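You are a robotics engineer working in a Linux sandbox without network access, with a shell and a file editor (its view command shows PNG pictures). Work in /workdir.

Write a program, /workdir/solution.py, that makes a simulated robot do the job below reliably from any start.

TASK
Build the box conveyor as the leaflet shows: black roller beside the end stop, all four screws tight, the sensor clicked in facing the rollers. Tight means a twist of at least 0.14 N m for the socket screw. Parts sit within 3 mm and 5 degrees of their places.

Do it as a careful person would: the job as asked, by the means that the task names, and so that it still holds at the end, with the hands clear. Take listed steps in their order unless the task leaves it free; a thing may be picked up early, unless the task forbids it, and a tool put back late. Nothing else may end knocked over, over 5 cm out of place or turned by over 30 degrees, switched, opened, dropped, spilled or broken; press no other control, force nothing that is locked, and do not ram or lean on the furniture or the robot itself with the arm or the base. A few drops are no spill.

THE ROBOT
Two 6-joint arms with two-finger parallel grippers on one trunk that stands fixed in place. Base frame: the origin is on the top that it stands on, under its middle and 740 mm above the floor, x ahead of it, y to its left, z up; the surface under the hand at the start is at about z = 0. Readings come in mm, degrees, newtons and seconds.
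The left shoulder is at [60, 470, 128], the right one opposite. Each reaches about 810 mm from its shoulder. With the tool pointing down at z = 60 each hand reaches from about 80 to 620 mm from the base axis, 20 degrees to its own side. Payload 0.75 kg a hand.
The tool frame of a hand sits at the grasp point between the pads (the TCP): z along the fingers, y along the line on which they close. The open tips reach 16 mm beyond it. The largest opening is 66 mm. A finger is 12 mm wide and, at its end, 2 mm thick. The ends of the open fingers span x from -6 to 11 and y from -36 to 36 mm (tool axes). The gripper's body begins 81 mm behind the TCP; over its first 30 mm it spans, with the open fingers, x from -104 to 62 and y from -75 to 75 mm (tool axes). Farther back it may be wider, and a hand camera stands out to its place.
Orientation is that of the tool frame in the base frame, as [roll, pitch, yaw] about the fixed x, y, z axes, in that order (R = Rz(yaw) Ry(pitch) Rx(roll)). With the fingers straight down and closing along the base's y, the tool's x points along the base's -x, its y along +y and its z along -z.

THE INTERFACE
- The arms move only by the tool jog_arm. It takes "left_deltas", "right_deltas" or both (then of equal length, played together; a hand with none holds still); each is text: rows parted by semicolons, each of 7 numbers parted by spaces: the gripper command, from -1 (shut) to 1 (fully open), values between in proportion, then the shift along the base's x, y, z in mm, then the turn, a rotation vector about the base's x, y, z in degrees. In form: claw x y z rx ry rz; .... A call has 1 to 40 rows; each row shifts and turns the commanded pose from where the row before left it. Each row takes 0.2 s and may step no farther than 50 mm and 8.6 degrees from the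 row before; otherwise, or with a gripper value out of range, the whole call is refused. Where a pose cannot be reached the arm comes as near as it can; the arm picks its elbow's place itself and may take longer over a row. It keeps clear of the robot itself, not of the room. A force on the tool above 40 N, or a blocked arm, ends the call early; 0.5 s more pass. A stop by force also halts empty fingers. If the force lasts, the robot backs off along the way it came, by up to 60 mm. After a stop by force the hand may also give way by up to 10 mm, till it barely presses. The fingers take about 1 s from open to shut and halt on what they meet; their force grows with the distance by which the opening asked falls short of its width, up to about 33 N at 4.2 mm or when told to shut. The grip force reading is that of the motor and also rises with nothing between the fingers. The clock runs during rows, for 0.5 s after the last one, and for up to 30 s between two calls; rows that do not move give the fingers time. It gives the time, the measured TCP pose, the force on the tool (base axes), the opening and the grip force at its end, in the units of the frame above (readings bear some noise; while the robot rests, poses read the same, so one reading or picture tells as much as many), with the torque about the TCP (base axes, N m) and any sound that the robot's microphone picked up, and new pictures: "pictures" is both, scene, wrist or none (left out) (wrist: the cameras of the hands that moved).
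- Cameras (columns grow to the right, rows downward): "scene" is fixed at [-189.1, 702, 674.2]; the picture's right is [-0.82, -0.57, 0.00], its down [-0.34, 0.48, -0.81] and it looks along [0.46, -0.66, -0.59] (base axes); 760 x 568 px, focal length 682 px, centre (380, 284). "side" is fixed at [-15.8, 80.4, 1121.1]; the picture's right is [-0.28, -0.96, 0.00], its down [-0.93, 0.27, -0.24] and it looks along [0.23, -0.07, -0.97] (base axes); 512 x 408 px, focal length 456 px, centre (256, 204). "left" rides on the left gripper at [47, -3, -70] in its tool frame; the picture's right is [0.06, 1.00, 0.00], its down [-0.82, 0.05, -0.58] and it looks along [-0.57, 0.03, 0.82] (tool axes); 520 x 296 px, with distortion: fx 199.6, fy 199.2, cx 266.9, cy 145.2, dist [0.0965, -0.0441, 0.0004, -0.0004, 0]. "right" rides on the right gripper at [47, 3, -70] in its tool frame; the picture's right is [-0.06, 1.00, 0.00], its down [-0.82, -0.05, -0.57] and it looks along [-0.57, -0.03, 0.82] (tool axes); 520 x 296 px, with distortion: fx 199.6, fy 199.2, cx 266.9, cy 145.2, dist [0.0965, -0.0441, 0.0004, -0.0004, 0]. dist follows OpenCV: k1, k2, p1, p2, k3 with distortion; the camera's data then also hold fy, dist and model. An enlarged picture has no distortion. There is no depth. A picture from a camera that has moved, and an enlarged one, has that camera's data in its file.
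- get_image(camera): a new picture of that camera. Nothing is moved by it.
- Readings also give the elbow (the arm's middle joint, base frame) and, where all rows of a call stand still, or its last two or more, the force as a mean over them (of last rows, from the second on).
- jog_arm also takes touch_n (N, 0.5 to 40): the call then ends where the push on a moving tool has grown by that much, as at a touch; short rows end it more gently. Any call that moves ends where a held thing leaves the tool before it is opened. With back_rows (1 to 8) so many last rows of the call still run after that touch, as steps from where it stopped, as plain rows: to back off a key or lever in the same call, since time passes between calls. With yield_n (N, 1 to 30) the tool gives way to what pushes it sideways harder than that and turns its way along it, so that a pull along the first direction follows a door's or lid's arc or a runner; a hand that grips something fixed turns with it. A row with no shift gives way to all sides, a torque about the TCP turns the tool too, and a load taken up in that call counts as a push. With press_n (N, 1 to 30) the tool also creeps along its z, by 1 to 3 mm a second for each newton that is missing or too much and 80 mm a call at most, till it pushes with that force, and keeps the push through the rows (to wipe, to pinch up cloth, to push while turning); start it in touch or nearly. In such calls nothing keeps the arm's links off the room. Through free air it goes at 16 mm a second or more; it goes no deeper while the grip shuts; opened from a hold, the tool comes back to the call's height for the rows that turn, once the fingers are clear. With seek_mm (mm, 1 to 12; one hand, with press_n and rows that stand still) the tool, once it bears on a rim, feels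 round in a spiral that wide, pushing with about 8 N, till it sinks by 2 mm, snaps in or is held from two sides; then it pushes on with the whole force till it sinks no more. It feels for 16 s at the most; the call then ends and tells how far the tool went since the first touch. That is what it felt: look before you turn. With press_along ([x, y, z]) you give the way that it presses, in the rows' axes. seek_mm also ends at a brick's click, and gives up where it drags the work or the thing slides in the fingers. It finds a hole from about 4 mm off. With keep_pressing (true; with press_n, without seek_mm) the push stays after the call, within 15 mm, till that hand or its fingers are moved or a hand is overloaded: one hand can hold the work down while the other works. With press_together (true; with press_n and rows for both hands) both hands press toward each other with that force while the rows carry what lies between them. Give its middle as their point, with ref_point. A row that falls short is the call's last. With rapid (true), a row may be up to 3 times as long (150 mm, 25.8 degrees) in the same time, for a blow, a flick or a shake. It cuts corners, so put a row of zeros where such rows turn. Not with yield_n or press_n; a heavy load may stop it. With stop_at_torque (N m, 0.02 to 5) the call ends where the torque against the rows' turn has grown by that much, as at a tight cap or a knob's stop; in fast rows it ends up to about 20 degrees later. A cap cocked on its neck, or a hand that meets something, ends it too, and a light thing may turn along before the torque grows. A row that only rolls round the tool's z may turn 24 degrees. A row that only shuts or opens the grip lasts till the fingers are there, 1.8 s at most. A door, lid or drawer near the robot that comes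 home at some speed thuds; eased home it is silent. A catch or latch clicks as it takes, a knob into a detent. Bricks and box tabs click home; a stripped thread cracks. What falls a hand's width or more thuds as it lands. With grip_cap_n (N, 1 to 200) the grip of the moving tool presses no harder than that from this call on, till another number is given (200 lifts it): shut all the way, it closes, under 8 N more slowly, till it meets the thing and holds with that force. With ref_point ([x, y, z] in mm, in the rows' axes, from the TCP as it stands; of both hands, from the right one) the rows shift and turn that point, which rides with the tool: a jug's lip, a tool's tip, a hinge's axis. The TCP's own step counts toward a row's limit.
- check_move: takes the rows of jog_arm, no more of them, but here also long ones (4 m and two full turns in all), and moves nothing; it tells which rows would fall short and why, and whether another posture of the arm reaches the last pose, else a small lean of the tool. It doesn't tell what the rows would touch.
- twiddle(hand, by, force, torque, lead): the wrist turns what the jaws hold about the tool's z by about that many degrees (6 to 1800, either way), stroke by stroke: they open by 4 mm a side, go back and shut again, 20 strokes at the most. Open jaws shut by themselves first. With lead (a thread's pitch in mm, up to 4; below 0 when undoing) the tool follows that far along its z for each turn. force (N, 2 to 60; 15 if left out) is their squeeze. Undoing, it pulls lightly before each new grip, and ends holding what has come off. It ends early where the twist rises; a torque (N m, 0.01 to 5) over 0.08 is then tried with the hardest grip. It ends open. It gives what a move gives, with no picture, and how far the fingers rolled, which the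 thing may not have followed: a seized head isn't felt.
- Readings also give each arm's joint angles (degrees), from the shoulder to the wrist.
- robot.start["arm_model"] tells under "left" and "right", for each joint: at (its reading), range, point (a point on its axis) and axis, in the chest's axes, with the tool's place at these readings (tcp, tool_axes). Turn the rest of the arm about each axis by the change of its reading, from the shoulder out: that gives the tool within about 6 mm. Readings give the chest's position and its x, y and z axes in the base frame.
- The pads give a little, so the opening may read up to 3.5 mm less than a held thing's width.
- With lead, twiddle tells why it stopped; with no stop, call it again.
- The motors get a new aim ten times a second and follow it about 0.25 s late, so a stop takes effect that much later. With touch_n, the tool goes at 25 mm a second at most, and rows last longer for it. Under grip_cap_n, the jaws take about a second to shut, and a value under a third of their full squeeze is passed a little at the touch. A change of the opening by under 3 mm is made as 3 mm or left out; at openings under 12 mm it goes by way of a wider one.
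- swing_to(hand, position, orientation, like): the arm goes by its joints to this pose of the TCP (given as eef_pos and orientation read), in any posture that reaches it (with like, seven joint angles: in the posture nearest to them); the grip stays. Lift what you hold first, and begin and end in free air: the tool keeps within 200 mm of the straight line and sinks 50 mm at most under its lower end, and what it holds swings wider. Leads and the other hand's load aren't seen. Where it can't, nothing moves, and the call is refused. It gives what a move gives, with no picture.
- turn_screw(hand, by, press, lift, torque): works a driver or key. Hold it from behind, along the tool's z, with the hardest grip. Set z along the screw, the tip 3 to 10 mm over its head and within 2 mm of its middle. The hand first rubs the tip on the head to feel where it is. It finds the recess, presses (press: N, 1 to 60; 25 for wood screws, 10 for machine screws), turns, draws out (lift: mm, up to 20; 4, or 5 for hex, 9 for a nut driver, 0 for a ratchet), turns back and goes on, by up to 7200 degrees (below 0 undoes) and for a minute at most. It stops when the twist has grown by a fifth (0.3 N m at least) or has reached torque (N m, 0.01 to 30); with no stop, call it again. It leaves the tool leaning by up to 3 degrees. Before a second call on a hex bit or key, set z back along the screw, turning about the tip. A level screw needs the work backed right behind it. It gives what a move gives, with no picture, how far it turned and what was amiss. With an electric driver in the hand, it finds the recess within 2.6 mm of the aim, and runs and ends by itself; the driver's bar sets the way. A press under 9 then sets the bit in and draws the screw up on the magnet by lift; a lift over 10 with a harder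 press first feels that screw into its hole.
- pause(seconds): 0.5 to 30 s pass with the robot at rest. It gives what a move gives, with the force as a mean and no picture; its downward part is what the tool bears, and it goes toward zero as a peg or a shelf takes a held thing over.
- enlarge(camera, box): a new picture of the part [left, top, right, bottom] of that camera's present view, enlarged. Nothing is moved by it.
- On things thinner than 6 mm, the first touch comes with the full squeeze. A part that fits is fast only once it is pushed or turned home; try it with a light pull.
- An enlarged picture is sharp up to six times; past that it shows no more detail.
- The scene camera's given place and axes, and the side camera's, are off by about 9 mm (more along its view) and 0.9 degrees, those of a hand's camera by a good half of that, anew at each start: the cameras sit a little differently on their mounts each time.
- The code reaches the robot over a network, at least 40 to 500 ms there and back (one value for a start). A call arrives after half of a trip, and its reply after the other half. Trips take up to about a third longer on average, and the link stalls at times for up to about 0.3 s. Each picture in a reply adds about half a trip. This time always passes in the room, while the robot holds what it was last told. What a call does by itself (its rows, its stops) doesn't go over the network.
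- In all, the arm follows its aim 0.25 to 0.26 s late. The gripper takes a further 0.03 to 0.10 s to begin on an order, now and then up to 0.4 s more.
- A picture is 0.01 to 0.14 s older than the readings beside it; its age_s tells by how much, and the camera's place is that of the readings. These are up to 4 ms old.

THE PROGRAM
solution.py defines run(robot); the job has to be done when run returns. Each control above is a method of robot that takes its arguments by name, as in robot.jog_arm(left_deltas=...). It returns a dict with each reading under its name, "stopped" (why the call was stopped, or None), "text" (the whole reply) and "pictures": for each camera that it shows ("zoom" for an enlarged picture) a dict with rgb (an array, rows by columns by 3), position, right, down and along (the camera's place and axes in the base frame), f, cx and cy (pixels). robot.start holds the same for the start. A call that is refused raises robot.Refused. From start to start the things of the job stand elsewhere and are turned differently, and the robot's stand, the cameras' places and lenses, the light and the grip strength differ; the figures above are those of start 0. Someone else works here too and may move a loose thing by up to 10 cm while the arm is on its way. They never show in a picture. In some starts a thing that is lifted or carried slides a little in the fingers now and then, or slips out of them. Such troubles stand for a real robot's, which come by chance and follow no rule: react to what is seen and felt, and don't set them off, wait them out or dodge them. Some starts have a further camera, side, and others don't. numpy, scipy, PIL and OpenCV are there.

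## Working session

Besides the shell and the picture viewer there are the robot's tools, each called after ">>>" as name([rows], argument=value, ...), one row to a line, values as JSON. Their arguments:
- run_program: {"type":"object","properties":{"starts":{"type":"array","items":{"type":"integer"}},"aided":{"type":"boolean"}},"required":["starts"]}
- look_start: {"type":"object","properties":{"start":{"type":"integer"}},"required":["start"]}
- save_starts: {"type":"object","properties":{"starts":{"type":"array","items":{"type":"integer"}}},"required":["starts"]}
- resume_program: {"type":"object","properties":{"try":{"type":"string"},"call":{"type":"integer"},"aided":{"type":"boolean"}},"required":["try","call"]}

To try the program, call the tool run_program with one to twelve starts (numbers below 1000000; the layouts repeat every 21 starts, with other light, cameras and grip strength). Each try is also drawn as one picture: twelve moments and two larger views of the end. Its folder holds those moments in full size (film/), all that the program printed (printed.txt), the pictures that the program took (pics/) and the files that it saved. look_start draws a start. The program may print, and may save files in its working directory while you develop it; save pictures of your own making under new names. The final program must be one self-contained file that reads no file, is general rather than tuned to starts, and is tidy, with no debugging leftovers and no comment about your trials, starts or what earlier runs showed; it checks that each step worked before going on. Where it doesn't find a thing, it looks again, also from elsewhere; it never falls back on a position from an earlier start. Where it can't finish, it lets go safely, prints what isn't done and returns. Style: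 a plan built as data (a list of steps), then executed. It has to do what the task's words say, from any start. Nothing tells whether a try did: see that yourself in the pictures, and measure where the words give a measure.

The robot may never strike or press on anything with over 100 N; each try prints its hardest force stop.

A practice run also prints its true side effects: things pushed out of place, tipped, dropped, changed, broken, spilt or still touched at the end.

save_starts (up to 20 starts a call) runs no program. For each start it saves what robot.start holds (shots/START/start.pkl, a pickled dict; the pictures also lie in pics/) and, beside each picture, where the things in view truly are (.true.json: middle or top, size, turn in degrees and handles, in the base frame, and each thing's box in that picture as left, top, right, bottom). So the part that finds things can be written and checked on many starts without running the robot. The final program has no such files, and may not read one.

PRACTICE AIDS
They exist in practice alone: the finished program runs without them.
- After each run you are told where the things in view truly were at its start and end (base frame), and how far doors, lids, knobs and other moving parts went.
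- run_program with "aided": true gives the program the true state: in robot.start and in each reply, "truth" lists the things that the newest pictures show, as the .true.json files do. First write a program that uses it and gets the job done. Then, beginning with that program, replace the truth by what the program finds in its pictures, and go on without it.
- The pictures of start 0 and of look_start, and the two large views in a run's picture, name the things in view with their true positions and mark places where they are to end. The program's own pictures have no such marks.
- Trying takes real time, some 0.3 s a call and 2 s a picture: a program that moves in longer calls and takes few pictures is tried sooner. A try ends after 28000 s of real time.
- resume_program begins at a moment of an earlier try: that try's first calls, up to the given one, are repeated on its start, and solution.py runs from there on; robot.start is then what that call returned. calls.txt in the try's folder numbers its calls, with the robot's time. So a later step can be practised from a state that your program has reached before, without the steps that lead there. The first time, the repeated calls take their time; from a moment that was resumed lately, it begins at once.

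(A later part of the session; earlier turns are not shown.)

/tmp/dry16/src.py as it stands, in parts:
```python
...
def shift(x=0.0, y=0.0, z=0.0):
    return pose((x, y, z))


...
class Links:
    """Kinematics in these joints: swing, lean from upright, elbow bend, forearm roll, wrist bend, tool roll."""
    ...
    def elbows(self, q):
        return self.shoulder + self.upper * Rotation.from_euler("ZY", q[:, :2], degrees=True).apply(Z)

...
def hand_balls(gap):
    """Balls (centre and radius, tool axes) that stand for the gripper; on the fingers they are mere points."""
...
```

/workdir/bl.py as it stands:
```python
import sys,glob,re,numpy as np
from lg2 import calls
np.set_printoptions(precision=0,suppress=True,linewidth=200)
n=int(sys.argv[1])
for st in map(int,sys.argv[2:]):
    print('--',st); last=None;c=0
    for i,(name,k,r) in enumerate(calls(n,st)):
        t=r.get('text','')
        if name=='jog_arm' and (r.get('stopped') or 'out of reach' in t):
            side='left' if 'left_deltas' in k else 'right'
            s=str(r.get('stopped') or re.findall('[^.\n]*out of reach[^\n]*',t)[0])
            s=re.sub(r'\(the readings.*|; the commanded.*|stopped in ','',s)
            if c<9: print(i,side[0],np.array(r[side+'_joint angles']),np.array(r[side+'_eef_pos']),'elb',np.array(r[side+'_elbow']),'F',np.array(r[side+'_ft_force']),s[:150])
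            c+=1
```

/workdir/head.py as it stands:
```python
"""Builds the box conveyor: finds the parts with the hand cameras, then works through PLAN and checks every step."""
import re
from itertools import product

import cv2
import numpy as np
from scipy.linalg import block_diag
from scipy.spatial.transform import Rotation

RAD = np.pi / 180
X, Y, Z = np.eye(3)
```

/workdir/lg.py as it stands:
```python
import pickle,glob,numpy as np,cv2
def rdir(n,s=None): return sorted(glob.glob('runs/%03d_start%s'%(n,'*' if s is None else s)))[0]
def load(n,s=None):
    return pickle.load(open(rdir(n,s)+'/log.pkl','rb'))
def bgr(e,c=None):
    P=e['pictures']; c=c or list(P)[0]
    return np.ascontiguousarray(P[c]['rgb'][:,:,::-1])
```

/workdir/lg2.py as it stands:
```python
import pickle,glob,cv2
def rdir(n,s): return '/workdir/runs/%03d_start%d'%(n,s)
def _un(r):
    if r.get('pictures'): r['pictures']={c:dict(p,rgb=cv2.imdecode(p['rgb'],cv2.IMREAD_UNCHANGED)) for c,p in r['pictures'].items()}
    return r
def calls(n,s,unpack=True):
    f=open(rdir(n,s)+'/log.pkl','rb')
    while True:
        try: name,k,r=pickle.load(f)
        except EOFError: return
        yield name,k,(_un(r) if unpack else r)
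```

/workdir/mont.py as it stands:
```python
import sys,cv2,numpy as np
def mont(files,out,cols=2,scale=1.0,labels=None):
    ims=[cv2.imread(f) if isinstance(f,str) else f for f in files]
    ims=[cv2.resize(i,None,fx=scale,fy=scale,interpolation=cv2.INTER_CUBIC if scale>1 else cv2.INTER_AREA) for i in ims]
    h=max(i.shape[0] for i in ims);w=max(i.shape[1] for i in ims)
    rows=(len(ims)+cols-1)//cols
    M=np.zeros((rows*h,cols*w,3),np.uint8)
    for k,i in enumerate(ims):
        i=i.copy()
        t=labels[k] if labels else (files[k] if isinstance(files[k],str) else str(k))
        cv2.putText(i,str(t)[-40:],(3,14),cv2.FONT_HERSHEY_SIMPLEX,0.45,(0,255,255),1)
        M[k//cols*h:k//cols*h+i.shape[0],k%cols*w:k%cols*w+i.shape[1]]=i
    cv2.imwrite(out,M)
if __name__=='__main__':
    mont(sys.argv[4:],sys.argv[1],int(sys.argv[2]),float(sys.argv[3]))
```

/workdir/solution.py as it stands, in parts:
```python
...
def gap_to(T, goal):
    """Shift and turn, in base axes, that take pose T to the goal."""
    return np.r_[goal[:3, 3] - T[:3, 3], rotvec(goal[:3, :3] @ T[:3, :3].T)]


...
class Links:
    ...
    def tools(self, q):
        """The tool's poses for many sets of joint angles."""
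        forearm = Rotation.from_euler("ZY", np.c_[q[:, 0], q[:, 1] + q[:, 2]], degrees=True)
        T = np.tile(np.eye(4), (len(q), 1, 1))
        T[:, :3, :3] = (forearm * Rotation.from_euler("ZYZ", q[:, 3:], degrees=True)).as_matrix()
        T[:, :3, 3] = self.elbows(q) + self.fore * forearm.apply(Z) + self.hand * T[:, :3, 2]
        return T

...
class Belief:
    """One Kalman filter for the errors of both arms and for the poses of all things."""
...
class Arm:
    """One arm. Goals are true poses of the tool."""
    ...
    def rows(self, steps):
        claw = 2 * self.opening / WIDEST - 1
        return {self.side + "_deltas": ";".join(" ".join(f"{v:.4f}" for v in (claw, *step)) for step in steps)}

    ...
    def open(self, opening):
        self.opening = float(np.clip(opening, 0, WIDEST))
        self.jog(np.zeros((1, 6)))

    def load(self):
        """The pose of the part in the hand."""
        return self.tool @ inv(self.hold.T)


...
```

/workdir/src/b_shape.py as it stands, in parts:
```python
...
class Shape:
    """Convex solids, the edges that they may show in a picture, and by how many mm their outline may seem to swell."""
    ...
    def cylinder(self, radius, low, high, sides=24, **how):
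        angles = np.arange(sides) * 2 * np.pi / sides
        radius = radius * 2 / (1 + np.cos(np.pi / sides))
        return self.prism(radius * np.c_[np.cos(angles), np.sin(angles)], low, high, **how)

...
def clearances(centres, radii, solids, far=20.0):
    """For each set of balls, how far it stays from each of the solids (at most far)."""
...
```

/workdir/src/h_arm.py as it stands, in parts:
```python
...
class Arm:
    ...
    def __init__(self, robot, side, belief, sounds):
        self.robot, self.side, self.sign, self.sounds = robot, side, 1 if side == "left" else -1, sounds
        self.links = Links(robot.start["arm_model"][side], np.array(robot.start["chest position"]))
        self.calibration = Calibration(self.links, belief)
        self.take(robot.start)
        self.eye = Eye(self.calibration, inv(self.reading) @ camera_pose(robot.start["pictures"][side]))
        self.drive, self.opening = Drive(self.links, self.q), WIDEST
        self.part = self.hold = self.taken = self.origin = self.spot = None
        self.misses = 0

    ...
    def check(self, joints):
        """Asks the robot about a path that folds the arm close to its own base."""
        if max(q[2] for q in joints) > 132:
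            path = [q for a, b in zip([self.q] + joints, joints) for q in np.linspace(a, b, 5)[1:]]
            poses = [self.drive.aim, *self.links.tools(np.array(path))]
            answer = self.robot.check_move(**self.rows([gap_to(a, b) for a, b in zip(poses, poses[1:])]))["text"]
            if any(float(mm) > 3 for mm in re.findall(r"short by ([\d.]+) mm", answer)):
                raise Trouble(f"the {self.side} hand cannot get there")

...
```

```bash
cd /workdir && python3 bl.py 31 31 38 32 2 2>&1 | cut -c1-260 | head -90; cat nt.sh; cat q14.py; cat st.py
```

```text
-- 31
90 l [14. 18.  0. 96. -1. 67. 20.] [470. 366.  74.] elb [206. 432. 394.] F [ 6. -1.  2.] row 6 (left hand): the held thing left the tool
772 r [  53.  -22.    0.  141.    2.   62. -100.] [ 175. -305.   82.] elb [  26. -516.  428.] F [ 2. -3. -4.] row 33 (right hand): the arm was blocked (upper arm on something outside)
773 r [  53.  -22.    0.  136.    2.   72. -100.] [ 174. -305.  111.] elb [  25. -516.  428.] F [11. 21. -9.] row 5 (right hand): the force on the tool passed its limit at 40 N 
776 r [ 54. -22.   0. 142.   0.  60. -99.] [ 178. -308.   77.] elb [  26. -516.  429.] F [ 1. -7. -5.] row 14 (right hand): the arm was blocked (upper arm on something outside)
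777 r [ 54. -22.   0. 138.   1.  69. -99.] [ 175. -309.   99.] elb [  26. -516.  428.] F [10. 19. -6.] row 5 (right hand): the force on the tool passed its limit at 40 N 
778 r [ 54. -22.   0. 133.   0.  76. -98.] [ 176. -309.  124.] elb [  26. -516.  429.] F [5. 7. 1.] row 5 (right hand): the arm was blocked (upper arm on something outside)
781 r [ 54. -22.   0. 142.   1.  60. -99.] [ 176. -308.   77.] elb [  26. -516.  428.] F [ 3. -7. -3.] row 13 (right hand): the arm was blocked (upper arm on something outside)
782 r [ 54. -22.   0. 138.   1.  69. -98.] [ 173. -309.  101.] elb [  26. -516.  428.] F [ 8. 12. -3.] row 5 (right hand): the force on the tool passed its limit at 40 N 
783 r [ 54. -22.   0. 132.   2.  78. -98.] [ 173. -309.  129.] elb [  26. -516.  428.] F [ 10.  23. -15.] row 5 (right hand): the arm was blocked (upper arm on something outside)
-- 38
912 r [  1.  -5.   0. 147. -14.  64. 145.] [ 194. -512.   18.] elb [  95. -470.  432.] F [3. 2. 8.] right hand out of reach, approached as far as the arm can: row 1 (row 1: the arm would meet the robot's body; short by 4.0 mm and 0.0 degrees)
923 r [  1.  -5.   0. 147. -14.  64. 146.] [ 195. -512.   19.] elb [  93. -470.  432.] F [2. 2. 9.] right hand out of reach, approached as far as the arm can: row 1 (row 1: the arm would meet the robot's body; short by 4.0 mm and 0.0 degrees)
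927 r [  0. -13.   0. 143. -14.  75. 143.] [ 199. -516.   63.] elb [  52. -470.  434.] F [1. 1. 2.] row 5 (right hand): the arm was blocked (hand on the robot's body)
1049 r [-24. -18.   0. 139.   6.  80. -84.] [ 204. -512.   91.] elb [  29. -456.  432.] F [2. 1. 7.] right hand out of reach, approached as far as the arm can: row 18 (row 18: the arm would meet the robot's body; short by 2.0 mm and 6.0 degrees)
1052 r [ -26.  -18.    0.  138.    7.   82. -130.] [ 203. -513.   96.] elb [  26. -454.  432.] F [1. 1. 9.] right hand out of reach, approached as far as the arm can: row 11 (row 11: the arm would meet the robot's body; short by 5.0 mm and 6.0 degrees)
1063 r [-23. -18.   0. 139.   6.  81. -82.] [ 202. -510.   90.] elb [  29. -457.  432.] F [ 1. -1.  6.] right hand out of reach, approached as far as the arm can: row 17 (row 17: the arm would meet the robot's body; short by 1.0 mm and 4.0 degrees)
1066 r [ -25.  -18.    0.  139.    6.   82. -128.] [ 203. -511.   96.] elb [  26. -454.  432.] F [0. 1. 8.] right hand out of reach, approached as far as the arm can: row 10 (row 10: the arm would meet the robot's body; short by 2.0 mm and 3.0 degrees)
1074 r [-16. -18.   0. 144.   0.  76. -34.] [ 186. -504.   71.] elb [  25. -460.  432.] F [11. -4. -2.] right hand out of reach, approached as far as the arm can: row 24 (row 24: the arm would meet the robot's body; short by 1.0 mm and 6.0 degrees)
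1098 r [-24. -17.   0. 139.   6.  80. -81.] [ 205. -512.   91.] elb [  30. -457.  432.] F [4. 0. 6.] right hand out of reach, approached as far as the arm can: row 17 (row 17: the arm would meet the robot's body; short by 1.0 mm and 5.0 degrees)
-- 32
368 l [ 51.  44.   0.  57.  27.  60. -59.] [388. -58.  74.] elb [219. 275. 302.] F [ 3. -4.  1.] row 6 (left hand): the held thing left the tool
1070 r [-46. -10.   0. 148.   3.  57. 141.] [ 176. -579.   20.] elb [  63. -473.  434.] F [ 5. -2.  4.] row 7 (right hand): the force on the tool passed its limit at 40 N 
1075 r [-45. -21.   0. 144.   2.  69. 114.] [ 176. -577.   70.] elb [  23. -433.  429.] F [ 6. -8.  1.] right hand out of reach, approached as far as the arm can: row 7 (row 7: the arm would meet the robot's body; short by 0.0 mm and 5.0 degrees)
1084 r [-39. -22.   0. 143.   1.  66.  69.] [ 197. -578.   72.] elb [  18. -435.  429.] F [ 4. -1.  3.] row 26 (right hand): the force on the tool passed its limit at 40 N 
-- 2
729 l [51. 35.  0. 66.  5. 80. 96.] [365.  58.  87.] elb [197. 298. 341.] F [  6. -10.   4.] row 1 (left hand): the held thing left the tool
807 r [ 86.  -2.   0. 132. -55.  64. 121.] [ 227. -204.   99.] elb [  64. -421.  430.] F [-1. -4. -2.] row 3 (right hand): the held thing left the tool
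920 l [77. 48.  0. 44. -9. 55. 24.] [ 237. -176.  108.] elb [120. 215. 286.] F [ -6.  27. -10.] row 7 (left hand): the force on the tool passed its limit at 40 N 
922 l [77. 47.  0. 46. -9. 56. 24.] [ 233. -171.  110.] elb [118. 217. 290.] F [-5. 22. -3.] row 4 (left hand): the force on the tool passed its limit at 40 N 
924 l [77. 46.  0. 46. -9. 57. 24.] [ 232. -168.  118.] elb [117. 221. 295.] F [-6. 27. -3.] row 4 (left hand): the force on the tool passed its limit at 40 N 
#!/bin/bash
# nt.sh RUN START STEP [m]
f=$(printf 'runs/%03d_start%d/notes.txt' $1 $2)
awk -v s=$3 '/ STEP /{on=($4==s)} on' $f | { if [ -z "$4" ]; then grep -v '   move\|search\|   open'; else grep -v search; fi; } | cut -c1-${W:-170}
import json,glob,numpy as np
for s in sorted(int(d.split('/')[1]) for d in glob.glob('shots/*')):
    T={}
    for f in glob.glob('shots/%d/**/*.true.json'%s,recursive=True):
        d=json.load(open(f)); d=d if isinstance(d,list) else d.get('things',d)
        for t in d:
            c=t.get('centre') or t.get('top')
            if c: T[(t['name'],tuple(c))]=t
    sc=[(k[1],t.get('tilt'),t.get('yaw')) for k,t in T.items() if 'socket screw' in k[0]]
    h=[(k[1],t.get('yaw')) for k,t in T.items() if 'holder' in k[0] or 'block' in k[0]]
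    fr=[(k[1][:2],t.get('yaw')) for k,t in T.items() if 'frame' in k[0]]
    print(s,'fr',fr,'hold',h,'scr',[(tuple(map(int,c)),t,y) for c,t,y in sc if t and t>10], len(sc))
print({k[0] for k in T})
from dev import *
import sys, __main__
def state(run,start,step):
    f=sorted(glob.glob('/workdir/runs/%03d_start%d/state%02d_*.pkl'%(run,start,step)))[0]
    class U(pickle.Unpickler):
        def persistent_load(s,n): return PLAN[int(n[4:])] if n.startswith('PLAN') else globals().get(n)
    return U(open(f,'rb')).load()[1]
if __name__=='__main__':
    job=state(*map(int,sys.argv[1:4]))
    for t in job.world.things: print(t.kind.name, t.T[:3,3], round(heading(t.T[:3,0])))
```

```bash
cd /workdir && python3 q14.py | cut -c1-200
```

```text
0 fr [] hold [] scr [((107, -245, 5), 81, -143.0), ((242, -274, 5), 81, -145.0)] 4
1 fr [] hold [] scr [((258, -409, 5), 81, -92.0)] 4
2 fr [] hold [] scr [((199, -409, 5), 81, 126.0), ((213, -556, 5), 80, 161.0)] 4
3 fr [] hold [] scr [((425, -259, 5), 81, 20.0), ((368, -248, 5), 81, 12.0)] 4
4 fr [] hold [] scr [((303, -247, 5), 80, 133.0), ((365, -303, 10), 108, -52.0)] 4
5 fr [] hold [] scr [((282, -408, 5), 81, 151.0), ((276, -505, 5), 80, 2.0)] 4
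6 fr [] hold [] scr [((244, -301, 5), 81, -121.0), ((235, -338, 10), 107, 76.0)] 4
7 fr [] hold [] scr [((323, -483, 5), 81, 60.0)] 4
8 fr [] hold [] scr [((258, -458, 5), 81, 140.0)] 4
9 fr [] hold [] scr [((151, -152, 5), 81, -94.0), ((214, -376, 5), 80, 52.0)] 4
10 fr [] hold [] scr [((284, -177, 5), 81, -141.0)] 4
11 fr [] hold [] scr [((89, -318, 5), 81, 150.0), ((197, -560, 5), 81, -88.0)] 3
12 fr [] hold [] scr [((346, -348, 5), 81, -102.0)] 4
13 fr [] hold [] scr [((304, -136, 11), 81, 34.0), ((186, -126, 5), 81, 119.0)] 4
14 fr [] hold [] scr [((330, -265, 11), 112, -31.0), ((177, -399, 5), 81, -170.0), ((215, -505, 5), 81, -175.0)] 4
15 fr [] hold [] scr [] 3
16 fr [] hold [] scr [((276, -249, 5), 81, -171.0)] 4
17 fr [] hold [] scr [((197, -510, 5), 81, 103.0)] 4
18 fr [] hold [] scr [((211, -313, 5), 81, -40.0), ((212, -531, 5), 80, 61.0)] 4
19 fr [] hold [] scr [((264, -181, 5), 81, -172.0)] 4
{'socket screw', 'brake roller', 'guide rail', 'box sensor', 'steel roller', 'end stop', 'rail rest'}
```

```bash
cd /workdir && ./nt.sh 31 2 15 | head -70; echo ....; ./nt.sh 31 2 17 | head -60
```

```text
750 891s STEP 15 set screw 3
750 891s  plan right screw 201.9 -410.4 5.7 cost 15 tilt 20 hold 2 -0 14 0 -137 117 open 42.50 spot 449 -339 6
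756 902s   confirm True screw 204.0 -408.9 5.8 err 5.0 0.1 0.8 fits scr:0.81/119/0.8
759 904s   confirm True screw 204.1 -409.0 5.8 err 5.1 0.0 0.8 fits scr:0.82/121/0.8
768 912s   measure True tool 209.4 -413.7 62.8 hold 2.0 0.2 14.4 5.0 133.8 -113.6 err 5.3 -0.8 -1.1 S 237.2 -189.9 q -6 133 13 70 28 0.86/93 fra:0.73/0/1.0
772 916s   measure True tool 449.5 -341.7 66.1 hold 2.1 0.1 14.9 5.1 133.9 -113.6 err 5.7 -1.2 -2.0 S 237.2 -189.9 q 25 93 -1 59 47 0.85/93 fra:0.00/0/1.0
779 922s   confirm True screw 446.3 -338.8 5.7 err 4.3 0.2 0.7 fits scr:0.82/121/0.9
779 922s  plan right screw 446.3 -338.8 5.7 cost 8 tilt 41 hold 8 0 21 -0 -140 -0 open 28 spot False
783 930s   confirm True screw 446.7 -339.8 5.4 err 4.7 -0.8 0.4 fits scr:0.83/128/0.8
786 932s   confirm True screw 446.9 -339.5 5.3 err 4.9 -0.5 0.3 fits scr:0.81/135/0.7
796 948s   measure True seat 3.0 0.2 35.3 ends -0.0 -0.1 -0.0 hold 9.6 -0.2 21.3 -0.2 -140.2 -0.4 err 3.3 -1.0 0.6 S 237.0 -190.1 q 4 118 -44 61 107 0.77/117 fra:0.81/797
799 950s   measure True seat 0.9 0.2 18.7 ends -0.1 -0.1 -0.0 hold 9.2 -0.2 20.8 -0.2 -140.7 -0.5 err 3.2 -0.9 1.0 S 237.0 -190.0 q 7 119 -46 59 110 0.80/109 fra:0.80/818
806 956s   measure True seat 0.0 -3.3 0.5 ends 0.1 1.6 -0.1 hold 10.6 -0.3 20.0 -0.2 -131.0 -0.3 err -0.4 0.0 0.8 S 237.0 -190.0 q 8 121 -48 55 114 0.79/64 fra:0.82/655/1
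807 958s !! set screw 3: the right arm was stopped: stopped in row 3 (right hand): the held thing left the tool; the commanded pose is now the measured one
853 1121s  plan right screw 216.0 -556.9 5.7 cost 17 tilt 10 hold -8 0 15 0 99 0 open 28 spot 108 66 5
858 1149s   confirm True screw 217.7 -558.4 5.6 err 4.7 -2.4 0.6 fits scr:0.79/129/0.9
861 1151s   confirm True screw 217.6 -558.2 5.5 err 4.6 -2.2 0.5 fits scr:0.81/128/1.0
869 1158s   measure True tool 225.1 -562.5 64.7 hold -9.2 -0.4 15.3 1.3 98.0 -1.4 err 4.2 -2.0 -0.4 S 237.0 -189.9 q -10 134 13 60 152 0.83/103 fra:0.00/0/1.0
873 1168s   measure True tool 105.4 73.3 66.2 hold -9.4 0.6 15.8 1.5 98.6 -1.8 err 1.8 -1.3 0.2 S 237.0 -189.9 q 53 45 3 82 135 0.85/101 fra:0.84/38/1.0
880 1174s   confirm True screw 108.1 68.1 5.7 err 2.1 -0.9 0.7 fits scr:0.84/127/1.0
880 1174s  plan left screw 108.1 68.1 5.7 cost 9 tilt 33 hold 9 0 20 -0 -132 -0 open 28 spot False
885 1187s   confirm True screw 109.1 69.1 5.5 err 3.1 0.1 0.5 fits scr:0.85/130/1.0
888 1189s   confirm True screw 109.1 69.3 5.4 err 3.1 0.3 0.4 fits scr:0.84/131/1.0
899 1208s   measure True seat -1.0 -1.3 31.7 ends 0.2 0.0 -0.0 hold 9.4 -0.0 20.3 -0.0 -131.7 -0.1 err 3.8 -1.9 0.0 S 237.1 -189.9 q 51 52 22 35 -38 0.79/109 fra:0.78/740
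902 1209s   measure True seat 5.4 -0.5 27.5 ends -0.3 -0.2 -0.0 hold 8.3 -0.1 20.2 0.0 -133.0 0.0 err 4.6 -2.3 -0.2 S 237.1 -189.9 q 52 52 24 32 -40 0.81/105 fra:0.79/720
912 1225s   measure True seat 2.0 1.4 23.3 ends -1.5 -0.8 -0.1 hold 4.4 -0.4 21.2 -0.3 -144.1 -0.8 err 4.6 -3.0 0.6 S 237.1 -189.9 q 52 51 20 35 -36 0.77/102 fra:0.80/716
915 1230s   measure True seat 2.2 1.4 22.7 ends -0.5 -0.2 -0.0 hold 4.2 -0.2 22.6 -0.5 -146.6 -1.4 err 4.5 -2.1 -0.0 S 237.1 -189.9 q 58 35 10 53 -26 0.77/100 fra:0.78/66
920 1237s !! set screw 3: the left arm was stopped: stopped in row 7 (left hand): the force on the tool passed its limit at 40 N (the readings are from after the stop); t
922 1239s !! set screw 3: the left arm was stopped: stopped in row 4 (left hand): the force on the tool passed its limit at 40 N (the readings are from after the stop); t
924 1241s !! set screw 3: the left arm was stopped: stopped in row 4 (left hand): the force on the tool passed its limit at 40 N (the readings are from after the stop); t
970 1412s !! set screw 3: no screw is in sight
1017 1618s   confirm False screw 343.5 -80.0 24.0 err -28.5 110.0 -34.0 fits scr:0.73/10/0.0
1017 1618s !! set screw 3: the screw is not where it was
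1064 1809s    home 0.65 98 0.8 0.5 -0.5 -0.0 0.2 -0.5 -0.0 score 10 -10
....
1171 1940s STEP 17 set screw 4
1218 2123s   confirm False screw 273.1 -105.2 23.2 err 39.1 84.8 -34.8 fits scr:0.00/0/0.0
1218 2123s !! set screw 4: the screw is not where it was
1262 2283s !! set screw 4: no screw is in sight
1306 2455s !! set screw 4: no screw is in sight
1349 2616s !! set screw 4: no screw is in sight
1392 2787s !! set screw 4: no screw is in sight
1441 2990s   confirm False screw 344.1 -214.0 10.5 err -27.9 -24.0 -47.5 fits scr:0.32/25/0.5
1441 2990s !! set screw 4: the screw is not where it was
1484 3158s !! set screw 4: no screw is in sight
1527 3334s !! set screw 4: no screw is in sight
1574 3528s   confirm False screw 344.3 -213.7 11.3 err -27.7 -23.7 -46.7 fits scr:0.38/57/0.7
1574 3528s !! set screw 4: the screw is not where it was
1617 3692s !! set screw 4: no screw is in sight
1659 3873s !! set screw 4: no screw is in sight
1701 4049s !! set screw 4: no screw is in sight
1747 4257s   confirm False screw 344.4 -54.5 23.4 err -27.6 -114.5 -34.6 fits scr:0.82/14/0.0
1747 4257s !! set screw 4: the screw is not where it was
1791 4431s !! set screw 4: no screw is in sight
1838 4636s   confirm False screw 345.1 -69.2 11.4 err -26.9 120.8 -46.6 fits scr:0.76/9/0.0
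1838 4636s !! set screw 4: the screw is not where it was
1848 4667s  plan right screw 265.5 -87.7 60.1 cost 10 tilt 34 hold 9 0 20 -0 -132 -0 open 28 spot False
1852 4677s   confirm False screw 265.5 -87.7 60.1 err 31.5 102.3 2.1 fits scr:0.56/35/0.0
1852 4677s !! set screw 4: the screw is not where it was
1896 4845s !! set screw 4: no screw is in sight
1944 5044s   confirm False screw 344.6 -53.7 23.4 err -27.4 -113.7 -34.6 fits scr:0.33/9/0.0
1944 5044s !! set screw 4: the screw is not where it was
1992 5230s   confirm False screw 345.2 -64.2 8.4 err -26.8 -124.2 -49.6 fits scr:0.00/0/0.0
1992 5230s !! set screw 4: the screw is not where it was
2035 5395s !! set screw 4: no screw is in sight
2082 5600s   confirm False screw 345.1 -178.9 6.1 err -26.9 11.1 -51.9 fits scr:0.84/24/0.0
2082 5600s !! set screw 4: the screw is not where it was
2129 5796s   confirm False screw 344.5 -104.0 24.1 err -27.5 86.0 -33.9 fits scr:0.78/2/0.0
2129 5796s !! set screw 4: the screw is not where it was
2176 5978s   confirm False screw 273.5 -104.4 24.0 err 39.5 85.6 -34.0 fits scr:0.66/4/0.0
2176 5978s !! set screw 4: the screw is not where it was
2194 6041s  plan left screw 150.7 380.6 18.5 cost 27 tilt 21 hold 12 0 12 0 -85 0 open 28 spot 366 399 6
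2196 6049s !! set screw 4: the left hand cannot get there
2196 6049s  plan left screw 150.7 380.6 18.5 cost 27 tilt 21 hold 12 0 12 0 -85 0 open 28 spot 342 362 6
2198 6051s !! set screw 4: the left hand cannot get there
2198 6051s  plan left screw 150.7 380.6 18.5 cost 28 tilt 21 hold 12 0 12 0 -85 0 open 28 spot 110 84 6
2200 6053s !! set screw 4: the left hand cannot get there
2200 6053s  plan left screw 150.7 380.6 18.5 cost 29 tilt 21 hold 12 0 12 0 -85 0 open 28 spot 97 136 6
2202 6056s !! set screw 4: the left hand cannot get there
2202 6056s  plan left screw 150.7 380.6 18.5 cost 30 tilt 21 hold 12 0 15 -0 -99 -0 open 28 spot 95 136 5
2204 6058s !! set screw 4: the left hand cannot get there
2204 6058s  plan left screw 150.7 380.6 18.5 cost 30 tilt 21 hold 12 0 12 0 -85 0 open 28 spot 358 377 6
2206 6060s !! set screw 4: the left hand cannot get there
2206 6060s  plan left screw 150.7 380.6 18.5 cost 30 tilt 21 hold 12 0 12 0 -85 0 open 28 spot 136 83 6
2208 6062s !! set screw 4: the left hand cannot get there
2208 6062s  plan left screw 150.7 380.6 18.5 cost 47 tilt 21 hold 12 0 12 0 -85 0 open 28 spot 367 421 6
2210 6064s !! set screw 4: the left hand cannot get there
2210 6064s  plan left screw 150.7 380.6 18.5 cost 34 tilt 21 hold -8 0 15 0 99 0 open 28 spot 348 427 6
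2212 6066s !! set screw 4: the left hand cannot get there
2212 6066s  plan left screw 150.7 380.6 18.5 cost 45 tilt 21 hold 12 0 12 0 -85 0 open 28 spot 371 407 6
2214 6069s !! set screw 4: the left hand cannot get there
2214 6069s  plan left screw 150.7 380.6 18.5 cost 37 tilt 21 hold -8 0 12 0 85 0 open 28 spot 363 424 6
2216 6071s !! set screw 4: the left hand cannot get there
2216 6071s  plan left screw 150.7 380.6 18.5 cost 52 tilt 21 hold 12 0 12 0 -85 0 open 28 spot 336 352 6
2218 6075s !! set screw 4: the left hand cannot get there
```

```bash
cd /workdir && ./nt.sh 31 38 17 | head -90
```

```text
901 1114s STEP 17 set screw 4
901 1114s  plan right screw 187.7 -510.7 5.7 cost 23 tilt 31 hold 11 0 10 0 -70 0 open 21 spot 326 -341 6
907 1129s   confirm True screw 188.8 -509.9 5.6 err -8.2 0.1 0.6 fits scr:0.78/120/1.0
910 1131s   confirm True screw 188.5 -510.5 5.6 err -8.5 -0.5 0.6 fits scr:0.79/120/1.0
912 1134s !! set screw 4: the right arm was stopped: out of reach
913 1135s  plan right screw 188.5 -510.5 5.6 cost 28 tilt 30 hold 11 0 10 0 -70 0 open 21 spot 315 -374 6
918 1140s   confirm True screw 188.4 -510.3 5.6 err -8.6 -0.3 0.6 fits scr:0.80/119/1.0
921 1142s   confirm True screw 188.2 -510.6 5.6 err -8.8 -0.6 0.6 fits scr:0.79/122/1.0
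923 1145s !! set screw 4: the right arm was stopped: out of reach
924 1147s  plan right screw 188.2 -510.6 5.6 cost 27 tilt 20 hold 2 0 14 -99 0 0 open 42.50 spot 144 45 5
927 1152s !! set screw 4: the right arm was stopped: stopped in row 5 (right hand): the arm was blocked (hand on the robot's body); the commanded pose is now the measured
928 1154s  plan right screw 188.2 -510.6 5.6 cost 25 tilt 30 hold 11 0 10 0 -70 0 open 21 spot 117 56 6
932 1162s   confirm True screw 188.6 -510.2 5.7 err -8.4 -0.2 0.7 fits scr:0.71/110/1.0
932 1162s  rake right 188.6 -510.2 5.7 way 27.7 17.8 truth [197.0, -510.0, 5.0, 81]
942 1180s   confirm True screw 174.5 -492.2 16.6 err -4.5 -3.2 11.6 fits scr:0.73/28/1.0
946 1185s   confirm True screw 170.7 -490.8 12.6 err -8.3 -1.8 7.6 fits scr:0.64/77/1.0
946 1185s !! set screw 4: no hand can get at the screw
951 1192s   confirm True screw 171.1 -491.4 11.7 err -7.9 -2.4 6.7 fits scr:0.73/109/1.0
951 1192s  rake right 171.1 -491.4 11.7 way 25.8 9.4 truth [179.0, -489.0, 5.0, 81]
953 1197s !! set screw 4: the right hand cannot get there
955 1200s  plan right screw 171.1 -491.4 11.7 cost 27 tilt 31 hold 12 0 15 -0 -99 -0 open 28 spot 404 -344 6
957 1203s !! set screw 4: the right hand cannot get there
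957 1203s  plan right screw 171.1 -491.4 11.7 cost 25 tilt 27 hold -7 0 17 0 115 0 open 28 spot 362 -340 6
959 1206s !! set screw 4: the right hand cannot get there
959 1206s  plan right screw 171.1 -491.4 11.7 cost 28 tilt 31 hold -8 0 15 0 99 0 open 28 spot 344 -413 6
963 1212s   confirm True screw 171.3 -491.0 11.2 err -7.7 -2.0 6.2 fits scr:0.73/95/1.0
963 1212s  rake right 171.3 -491.0 11.2 way 9.7 -32.6 truth [179.0, -489.0, 5.0, 81]
965 1215s !! set screw 4: the right hand cannot get there
967 1218s  plan right screw 171.3 -491.0 11.2 cost 30 tilt 40 hold 2 0 14 -99 0 0 open 42.50 spot 437 -364 6
971 1224s   confirm True screw 171.0 -491.4 11.5 err -8.0 -2.4 6.5 fits scr:0.74/101/1.0
971 1224s  rake right 171.0 -491.4 11.5 way 21.9 -19.5 truth [179.0, -489.0, 5.0, 81]
973 1227s !! set screw 4: the right hand cannot get there
975 1230s  plan right screw 171.0 -491.4 11.5 cost 27 tilt 40 hold 2 -0 14 0 -137 117 open 42.50 spot 350 -373 6
979 1235s   confirm True screw 171.4 -490.9 11.2 err -7.6 -1.9 6.2 fits scr:0.75/99/1.0
979 1235s  rake right 171.4 -490.9 11.2 way 8.3 -33.5 truth [179.0, -489.0, 5.0, 81]
981 1238s !! set screw 4: the right hand cannot get there
983 1241s  plan right screw 171.4 -490.9 11.2 cost 29 tilt 27 hold -7 0 17 0 115 0 open 28 spot 267 -297 6
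987 1246s   confirm True screw 171.1 -491.5 11.4 err -7.9 -2.5 6.4 fits scr:0.72/104/1.0
987 1246s  rake right 171.1 -491.5 11.4 way 12.9 -30.5 truth [179.0, -489.0, 5.0, 81]
989 1249s !! set screw 4: the right hand cannot get there
991 1252s  plan right screw 171.1 -491.5 11.4 cost 31 tilt 40 hold 2 -0 14 0 -137 117 open 42.50 spot 326 -351 6
995 1257s   confirm True screw 171.1 -491.5 11.4 err -7.9 -2.5 6.4 fits scr:0.74/102/1.0
995 1257s  rake right 171.1 -491.5 11.4 way 22.3 -26.8 truth [179.0, -489.0, 5.0, 81]
997 1260s !! set screw 4: the right hand cannot get there
999 1263s  plan right screw 171.1 -491.5 11.4 cost 35 tilt 31 hold 12 0 15 -0 -99 -0 open 28 spot 100 -160 5
1003 1268s   confirm True screw 171.0 -491.3 11.5 err -8.0 -2.3 6.5 fits scr:0.73/101/1.0
1003 1268s  rake right 171.0 -491.3 11.5 way 5.3 -32.8 truth [179.0, -489.0, 5.0, 81]
1005 1271s !! set screw 4: the right hand cannot get there
1007 1274s  plan right screw 171.0 -491.3 11.5 cost 29 tilt 31 hold 12 0 15 -0 -99 -0 open 28 spot 145 -62 6
1011 1281s   confirm True screw 171.3 -490.9 11.4 err -7.7 -1.9 6.4 fits scr:0.74/101/1.0
1011 1281s  rake right 171.3 -490.9 11.4 way 28.8 10.3 truth [179.0, -489.0, 5.0, 81]
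1013 1284s !! set screw 4: the right hand cannot get there
1015 1287s  plan right screw 171.3 -490.9 11.4 cost 34 tilt 40 hold 2 -0 14 0 -137 117 open 42.50 spot 279 -281 6
1019 1293s   confirm True screw 171.1 -491.4 11.4 err -7.9 -2.4 6.4 fits scr:0.73/101/1.0
1019 1293s  rake right 171.1 -491.4 11.4 way 11.4 -31.5 truth [179.0, -489.0, 5.0, 81]
1021 1296s !! set screw 4: the right hand cannot get there
1023 1299s  plan right screw 171.1 -491.4 11.4 cost 29 tilt 31 hold -8 0 15 0 99 0 open 28 spot 416 -325 6
1027 1304s   confirm True screw 171.0 -491.2 11.6 err -8.0 -2.2 6.6 fits scr:0.72/104/1.0
1027 1304s  rake right 171.0 -491.2 11.6 way 9.2 -31.4 truth [179.0, -489.0, 5.0, 81]
1029 1306s !! set screw 4: the right hand cannot get there
1031 1310s  plan right screw 171.0 -491.2 11.6 cost 26 tilt 27 hold -7 0 17 0 115 0 open 28 spot 445 -379 6
1035 1317s   confirm True screw 171.1 -490.9 11.5 err -7.9 -1.9 6.5 fits scr:0.74/98/1.0
1035 1317s  rake right 171.1 -490.9 11.5 way 5.7 -32.3 truth [179.0, -489.0, 5.0, 81]
1037 1320s !! set screw 4: the right hand cannot get there
1039 1323s  plan right screw 171.1 -490.9 11.5 cost 31 tilt 31 hold 12 0 15 -0 -99 -0 open 28 spot 376 -386 6
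1043 1329s   confirm True screw 170.6 -489.8 8.7 err -8.4 -0.8 3.7 fits scr:0.70/67/1.0
1043 1329s  rake right 170.6 -489.8 8.7 way 24.7 -14.2 truth [179.0, -489.0, 5.0, 81]
1045 1332s !! set screw 4: the right hand cannot get there
1049 1341s !! set screw 4: the right arm was stopped: out of reach
1052 1347s !! set screw 4: the right arm was stopped: out of reach
1057 1356s   confirm True screw 170.2 -489.4 8.8 err -8.8 -0.4 3.8 fits scr:0.76/72/1.0
1057 1356s  rake right 170.2 -489.4 8.8 way 17.1 -18.9 truth [179.0, -489.0, 5.0, 81]
1059 1359s !! set screw 4: the right hand cannot get there
1063 1368s !! set screw 4: the right arm was stopped: out of reach
1066 1374s !! set screw 4: the right arm was stopped: out of reach
1071 1379s   confirm True screw 171.1 -491.4 7.7 err -7.9 -2.4 2.7 fits scr:0.78/92/1.0
1071 1379s  rake right 171.1 -491.4 7.7 way 17.5 3.0 truth [179.0, -489.0, 5.0, 81]
1074 1388s !! set screw 4: the right arm was stopped: out of reach
1076 1391s  plan right screw 171.1 -491.4 7.7 cost 51 tilt 49 hold 2 0 14 -90 0 -0 open 42.50 spot 388 -420 6
1080 1398s   confirm True screw 170.1 -489.6 7.6 err -8.9 -0.6 2.6 fits scr:0.76/69/1.0
1080 1398s !! set screw 4: no hand can get at the screw
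1085 1404s   confirm True screw 170.2 -489.4 7.7 err -8.8 -0.4 2.7 fits scr:0.76/68/1.0
1085 1404s !! set screw 4: no hand can get at the screw
1090 1410s   confirm True screw 170.2 -489.7 7.8 err -8.8 -0.7 2.8 fits scr:0.76/70/1.0
1090 1410s !! set screw 4: no hand can get at the screw
1095 1415s   confirm True screw 170.3 -489.7 7.9 err -8.7 -0.7 2.9 fits scr:0.75/72/1.0
1095 1415s !! set screw 4: no hand can get at the screw
1098 1423s !! set screw 4: the right arm was stopped: out of reach
1103 1430s   confirm True screw 170.2 -489.6 7.9 err -8.8 -0.6 2.9 fits scr:0.75/70/1.0
1103 1430s !! set screw 4: no hand can get at the screw
```

```bash
cd /workdir && cp -r src src_bak_031 && cat dev.py | head -30 && python3 -c "
import pickle,numpy as np
s=pickle.load(open('shots/17/start.pkl','rb'))
m=s['arm_model']['right']
for k,v in m.items(): print(k,v)
" && cat > ex_body.py <<'E'
import pickle
def run(robot):
    arm = Arm(robot, 'right', Belief(), [])
    arm.open(28)
    rng = np.random.default_rng(int(robot.start['left_eef_pos'][0] * 10))
    out = []
    lo, hi = np.array([-50, -35, 122, -60, 20, -160]), np.array([90, 25, 152, 60, 115, 160])
    def ok(q):
        T = arm.links.tools(q[None])[0]
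        return 5 < T[2, 3] < 150 and T[2, 2] < -0.55 and 95 < np.hypot(*(T[:2, 3] - arm.links.shoulder[:2])) < 230
    for n in range(500):
        while True:
            q = rng.uniform(lo, hi)
            if ok(q): break
        mid = np.r_[q[0], 15, 105, 0, 60, q[5]]
        poses = [arm.drive.aim, *arm.links.tools(np.array([(arm.q + mid) / 2, mid, (mid + q) / 2, q]))]
        try:
            r = robot.check_move(**arm.rows([gap_to(a, b) for a, b in zip(poses, poses[1:])]))
            out.append((q, r['text']))
        except robot.Refused as e:
            out.append((q, 'REF ' + str(e)))
    pickle.dump(out, open('out.pkl', 'wb'))
    for q, t in out[:4]: print(q.round(), t[:400])
E
(cat head.py; for f in src/*.py; do cat $f; echo; echo; done; cat ex_body.py) > solution.py
```

```text
import glob,pickle,numpy as np,cv2,time
np.set_printoptions(precision=2,suppress=True,linewidth=200)
exec(open('/workdir/head.py').read())
for _f in sorted(glob.glob('/workdir/src/*.py')): exec(compile(open(_f).read(),_f,'exec'))
from lg import *
from mont import mont
def undist(p):
    if 'dist' not in p: return p
    K=np.array([[p['f'],0,p['cx']-.5],[0,p['fy'],p['cy']-.5],[0,0,1]]); s=1.25
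    K2=np.array([[p['f']*s,0,p['cx']*s-.5],[0,p['f']*s,p['cy']*s-.5],[0,0,1]])
    m=cv2.initUndistortRectifyMap(K,np.array(p['dist']),None,K2,(650,370),cv2.CV_32FC1)
    q=dict(p); q['rgb']=cv2.remap(p['rgb'],m[0],m[1],cv2.INTER_CUBIC,borderMode=cv2.BORDER_REPLICATE); q.update(f=p['f']*s,cx=p['cx']*s,cy=p['cy']*s); del q['dist']
    q['blind']=(m[0]<1)|(m[0]>518)|(m[1]<1)|(m[1]>294)
    return q
def draw(view,items,scale=1.5,blockers=(),img=None):
    im=cv2.resize(np.clip(view.rgb[:,:,::-1],0,255).astype(np.uint8) if img is None else img,None,fx=scale,fy=scale,interpolation=cv2.INTER_CUBIC).copy()
    for k,(shape,T) in enumerate(items):
        m=Marks(view,shape,T,2,blockers,'plain',3.0)
        for p in m.pixels: 
            x,y=np.round((p+.5)*scale-.5).astype(int); im[max(y,0):y+1,max(x,0):x+1]=[(0,0,255),(0,255,255),(255,0,255),(0,255,0),(255,255,0)][k%5]
            if scale>=1.5: im[max(y,0):y+2,max(x,0):x+2]=im[y,x]
    return im
def tool(st,h): return pose(st[h+'_eef_pos'],Rotation.from_euler('xyz',st[h+'_orientation'],degrees=True).as_matrix())
at [52.7, 21.67, 0.0, 58.95, -0.01, 100.16, 52.57]
range [[-175.0, 175.0], [-104.0, 70.0], [0.0, 0.0], [2.0, 178.0], [-175.0, 175.0], [-105.0, 126.0], [-175.0, 175.0]]
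point [[60.0, -470.0, -48.0], [60.0, -470.0, 0.0], [60.0, -470.0, 0.0], [160.6, -337.9, 256.9], [280.2, -180.9, 289.5], [340.0, -102.4, 305.8], [339.1, -103.5, 201.0]]
axis [[0.0, 0.0, 1.0], [-0.7955, 0.6059, 0.0], [0.0, 0.0, 0.0], [-0.7955, 0.6059, 0.0], [0.5978, 0.7849, 0.1631], [-0.7955, 0.606, -0.0002], [-0.0081, -0.0109, -0.9999]]
slides [False, False, False, False, False, False, False]
tcp [338.4, -104.6, 106.0]
tool_axes [[-1.0, -0.0015, 0.0073], [-0.0016, 0.9999, -0.0109], [-0.0073, -0.0109, -0.9999]]
```

>>> run_program(starts=[17,38])

```text
start 17: the program ran to its end; ended at 53 s after 501 calls; force stops 0; side effects: none; picture: runs/032_start17/film.png
truly, at the start (base frame, mm): steel roller middle [342.0, 487.0, 14.0], turned 45.0 degrees; steel roller middle [280.0, 334.0, 22.0], turned -90.0 degrees; steel roller middle [280.0, 286.0, 22.0], turned -90.0 degrees; steel roller middle [280.0, 238.0, 22.0], turned -90.0 degrees; steel roller middle [507.0, 365.0, 22.0], turned -117.0 degrees; steel roller middle [485.0, 323.0, 22.0], turned -117.0 degrees; brake roller middle [463.0, 280.0, 22.0], turned -117.0 degrees; guide rail middle [187.0, 33.0, 7.0], turned 96.0 degrees; guide rail middle [497.0, -25.0, 19.0], turned -92.0 degrees; end stop middle [409.0, -228.0, 16.0], turned -28.0 degrees; socket screw middle [172.0, -268.0, 18.0], turned -70.0 degrees; socket screw middle [185.0, -304.0, 18.0], turned -70.0 degrees; socket screw middle [198.0, -340.0, 18.0], turned -70.0 degrees; socket screw middle [197.0, -510.0, 5.0], turned 103.0 degrees; box sensor middle [499.0, -324.0, 11.0], turned 27.0 degrees; roller rest middle [280.0, 310.0, 14.0], turned -90.0 degrees
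truly, at the end (base frame, mm): steel roller middle [342.0, 487.0, 14.0], turned 45.0 degrees; steel roller middle [280.0, 334.0, 22.0], turned -90.0 degrees; steel roller middle [280.0, 286.0, 22.0], turned -90.0 degrees; steel roller middle [280.0, 238.0, 22.0], turned -90.0 degrees; steel roller middle [507.0, 365.0, 22.0], turned -117.0 degrees; steel roller middle [485.0, 323.0, 22.0], turned -117.0 degrees; brake roller middle [463.0, 280.0, 22.0], turned -117.0 degrees; guide rail middle [187.0, 33.0, 7.0], turned 96.0 degrees; guide rail middle [497.0, -25.0, 19.0], turned -92.0 degrees; end stop middle [409.0, -228.0, 16.0], turned -28.0 degrees; socket screw middle [172.0, -268.0, 18.0], turned -70.0 degrees; socket screw middle [185.0, -304.0, 18.0], turned -70.0 degrees; socket screw middle [198.0, -340.0, 18.0], turned -70.0 degrees; socket screw middle [197.0, -510.0, 5.0], turned 103.0 degrees; box sensor middle [499.0, -324.0, 11.0], turned 27.0 degrees; roller rest middle [280.0, 310.0, 14.0], turned -90.0 degrees
[ 14. -11. 143. -41.  89.  79.] every row is in reach
[ 48.  22. 131.  14.  77.  56.] right hand would fall short: row 4 (row 4: the arm would meet the robot's body; short by 20.0 mm and 4.0 degrees; no clear posture reaches the last pose from here)
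[ 52.  12. 144.  49.  68.  81.] right hand would fall short: row 4 (row 4: the arm would meet the robot's body; short by 40.0 mm and 10.0 degrees; no clear posture reaches the last pose from here; it does with the tool turned by [-5.0, 27.0, 13.0] degrees about the base axes)
[ -39.  -18.  152.   55.   60. -107.] every row is in reach

start 38: the program ran to its end; ended at 97 s after 501 calls; force stops 0; side effects: none; picture: runs/032_start38/film.png
truly, at the start (base frame, mm): steel roller middle [342.0, 487.0, 14.0], turned 45.0 degrees; steel roller middle [280.0, 334.0, 22.0], turned -90.0 degrees; steel roller middle [280.0, 286.0, 22.0], turned -90.0 degrees; steel roller middle [280.0, 238.0, 22.0], turned -90.0 degrees; steel roller middle [507.0, 365.0, 22.0], turned -117.0 degrees; steel roller middle [485.0, 323.0, 22.0], turned -117.0 degrees; brake roller middle [463.0, 280.0, 22.0], turned -117.0 degrees; guide rail middle [187.0, 33.0, 7.0], turned 96.0 degrees; guide rail middle [497.0, -25.0, 19.0], turned -92.0 degrees; end stop middle [409.0, -228.0, 16.0], turned -28.0 degrees; socket screw middle [172.0, -268.0, 18.0], turned -70.0 degrees; socket screw middle [185.0, -304.0, 18.0], turned -70.0 degrees; socket screw middle [198.0, -340.0, 18.0], turned -70.0 degrees; socket screw middle [197.0, -510.0, 5.0], turned 103.0 degrees; box sensor middle [499.0, -324.0, 11.0], turned 27.0 degrees; rail rest middle [467.0, -23.0, 6.0], turned -92.0 degrees
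truly, at the end (base frame, mm): steel roller middle [342.0, 487.0, 14.0], turned 45.0 degrees; steel roller middle [280.0, 334.0, 22.0], turned -90.0 degrees; steel roller middle [280.0, 286.0, 22.0], turned -90.0 degrees; steel roller middle [280.0, 238.0, 22.0], turned -90.0 degrees; steel roller middle [507.0, 365.0, 22.0], turned -117.0 degrees; steel roller middle [485.0, 323.0, 22.0], turned -117.0 degrees; brake roller middle [463.0, 280.0, 22.0], turned -117.0 degrees; guide rail middle [187.0, 33.0, 7.0], turned 96.0 degrees; guide rail middle [497.0, -25.0, 19.0], turned -92.0 degrees; end stop middle [409.0, -228.0, 16.0], turned -28.0 degrees; socket screw middle [172.0, -268.0, 18.0], turned -70.0 degrees; socket screw middle [185.0, -304.0, 18.0], turned -70.0 degrees; socket screw middle [198.0, -340.0, 18.0], turned -70.0 degrees; socket screw middle [197.0, -510.0, 5.0], turned 103.0 degrees; box sensor middle [499.0, -324.0, 11.0], turned 27.0 degrees; rail rest middle [467.0, -23.0, 6.0], turned -92.0 degrees
[-37. -31. 152.  14.  39.  45.] right hand would fall short: row 4 (row 4: the arm would meet the robot's body; short by 8.0 mm and 1.0 degrees; no clear posture reaches the last pose from here; it does with the tool turned by [0.0, 15.0, -1.0] degrees about the base axes)
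[ 67.  -2. 138. -48.  70. -90.] every row is in reach
[ 38.  -7. 137.  39.  79.  91.] every row is in reach
[ 37.  14. 140. -49.  60. -66.] every row is in reach
```

```bash
cd /workdir && cat > an32.py <<'E'
from dev import *
import re
D=[d for s in (17,38) for d in pickle.load(open('runs/032_start%d/out.pkl'%s,'rb'))]
s=pickle.load(open('shots/17/start.pkl','rb'))
L=Links(s['arm_model']['right'],np.array(s['chest position']))
print(L.upper,L.fore,L.hand)
Q=np.array([d[0] for d in D]); bad=np.array(['every row' not in d[1] for d in D])
import collections
print(collections.Counter(tuple(re.findall(r'\(row (\d): ([^;]*);',d[1])) or d[1][:50] for d in D))
T=L.tools(Q)
short=np.array([max([float(a) for a in re.findall(r'short by ([\d.]+) mm',d[1])]+[0]) for d in D])
balls=hand_balls(28); C=balls[:,:3]@np.swapaxes(T[:,:3,:3],1,2)+T[:,None,:3,3]
base=shift(*L.shoulder[:2]); posts=Shape().cylinder(112, 0, 16, 12, T=base).cylinder(80, 0, 62, 12, T=base).cylinder(58, 0, 170, 12, T=base).solids
cb=clearances(C,balls[:,3],posts,200.).min(1)
E=L.elbows(Q); u=(E-L.shoulder)/L.upper
t=np.clip(((C-L.shoulder)*u[:,None]).sum(-1),0,L.upper); du=np.linalg.norm(C-L.shoulder-t[...,None]*u[:,None],axis=-1)-balls[:,3]
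cu=du.min(1)
np.savez('an32.npz',Q=Q,bad=bad,T=T)
for name,f in (('base',cb),('upper',cu),('elbow',Q[:,2]),('lean',Q[:,1])):
    e=np.percentile(f,np.arange(0,101,5)); print(name,[(int(a),round(bad[(f>=a)&(f<=b)].mean(),2)) for a,b in zip(e,e[1:])])
im=np.full((700,700,3),255,np.uint8)
for a,b,c in zip(cb,cu,bad): cv2.circle(im,(int(200+a*4),int(650-b*4)),3,(0,0,255) if c else (0,160,0),-1)
for k in range(-40,130,20): cv2.putText(im,str(k),(200+k*4,690),0,.4,(0,0,0)); cv2.putText(im,str(k),(0,650-k*4),0,.4,(0,0,0))
cv2.imwrite('o.png',im)
E
python3 an32.py
```

```text
305.8894898488668 300.05969406103173 199.81851766040103
Counter({'every row is in reach': 684, (('4', "the arm would meet the robot's body"),): 316})
base [(-58, np.float64(0.9)), (-20, np.float64(0.84)), (-8, np.float64(0.84)), (-3, np.float64(0.66)), (2, np.float64(0.6)), (7, np.float64(0.52)), (12, np.float64(0.6)), (16, np.float64(0.56)), (20, np.float64(0.38)), (23, np.float64(0.16)), (27, np.float64(0.14)), (31, np.float64(0.08)), (34, np.float64(0.02)), (38, np.float64(0.02)), (41, np.float64(0.0)), (46, np.float64(0.0)), (51, np.float64(0.0)), (54, np.float64(0.0)), (61, np.float64(0.0)), (70, np.float64(0.0))]
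upper [(-18, np.float64(0.88)), (37, np.float64(0.76)), (53, np.float64(0.68)), (63, np.float64(0.5)), (71, np.float64(0.52)), (77, np.float64(0.42)), (82, np.float64(0.64)), (87, np.float64(0.36)), (92, np.float64(0.3)), (97, np.float64(0.26)), (102, np.float64(0.28)), (105, np.float64(0.28)), (110, np.float64(0.16)), (115, np.float64(0.14)), (120, np.float64(0.06)), (124, np.float64(0.06)), (129, np.float64(0.02)), (135, np.float64(0.0)), (144, np.float64(0.0)), (153, np.float64(0.0))]
elbow [(122, np.float64(0.04)), (124, np.float64(0.02)), (127, np.float64(0.16)), (129, np.float64(0.16)), (130, np.float64(0.06)), (132, np.float64(0.12)), (133, np.float64(0.06)), (135, np.float64(0.22)), (136, np.float64(0.16)), (138, np.float64(0.22)), (139, np.float64(0.24)), (140, np.float64(0.3)), (142, np.float64(0.36)), (143, np.float64(0.4)), (144, np.float64(0.4)), (145, np.float64(0.6)), (147, np.float64(0.56)), (148, np.float64(0.66)), (149, np.float64(0.8)), (150, np.float64(0.78))]
lean [(-34, np.float64(0.26)), (-31, np.float64(0.34)), (-29, np.float64(0.18)), (-26, np.float64(0.28)), (-24, np.float64(0.2)), (-22, np.float64(0.18)), (-19, np.float64(0.36)), (-17, np.float64(0.3)), (-15, np.float64(0.28)), (-13, np.float64(0.4)), (-11, np.float64(0.34)), (-8, np.float64(0.26)), (-6, np.float64(0.38)), (-4, np.float64(0.24)), (-2, np.float64(0.46)), (0, np.float64(0.34)), (2, np.float64(0.3)), (6, np.float64(0.3)), (9, np.float64(0.46)), (14, np.float64(0.46))]
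```

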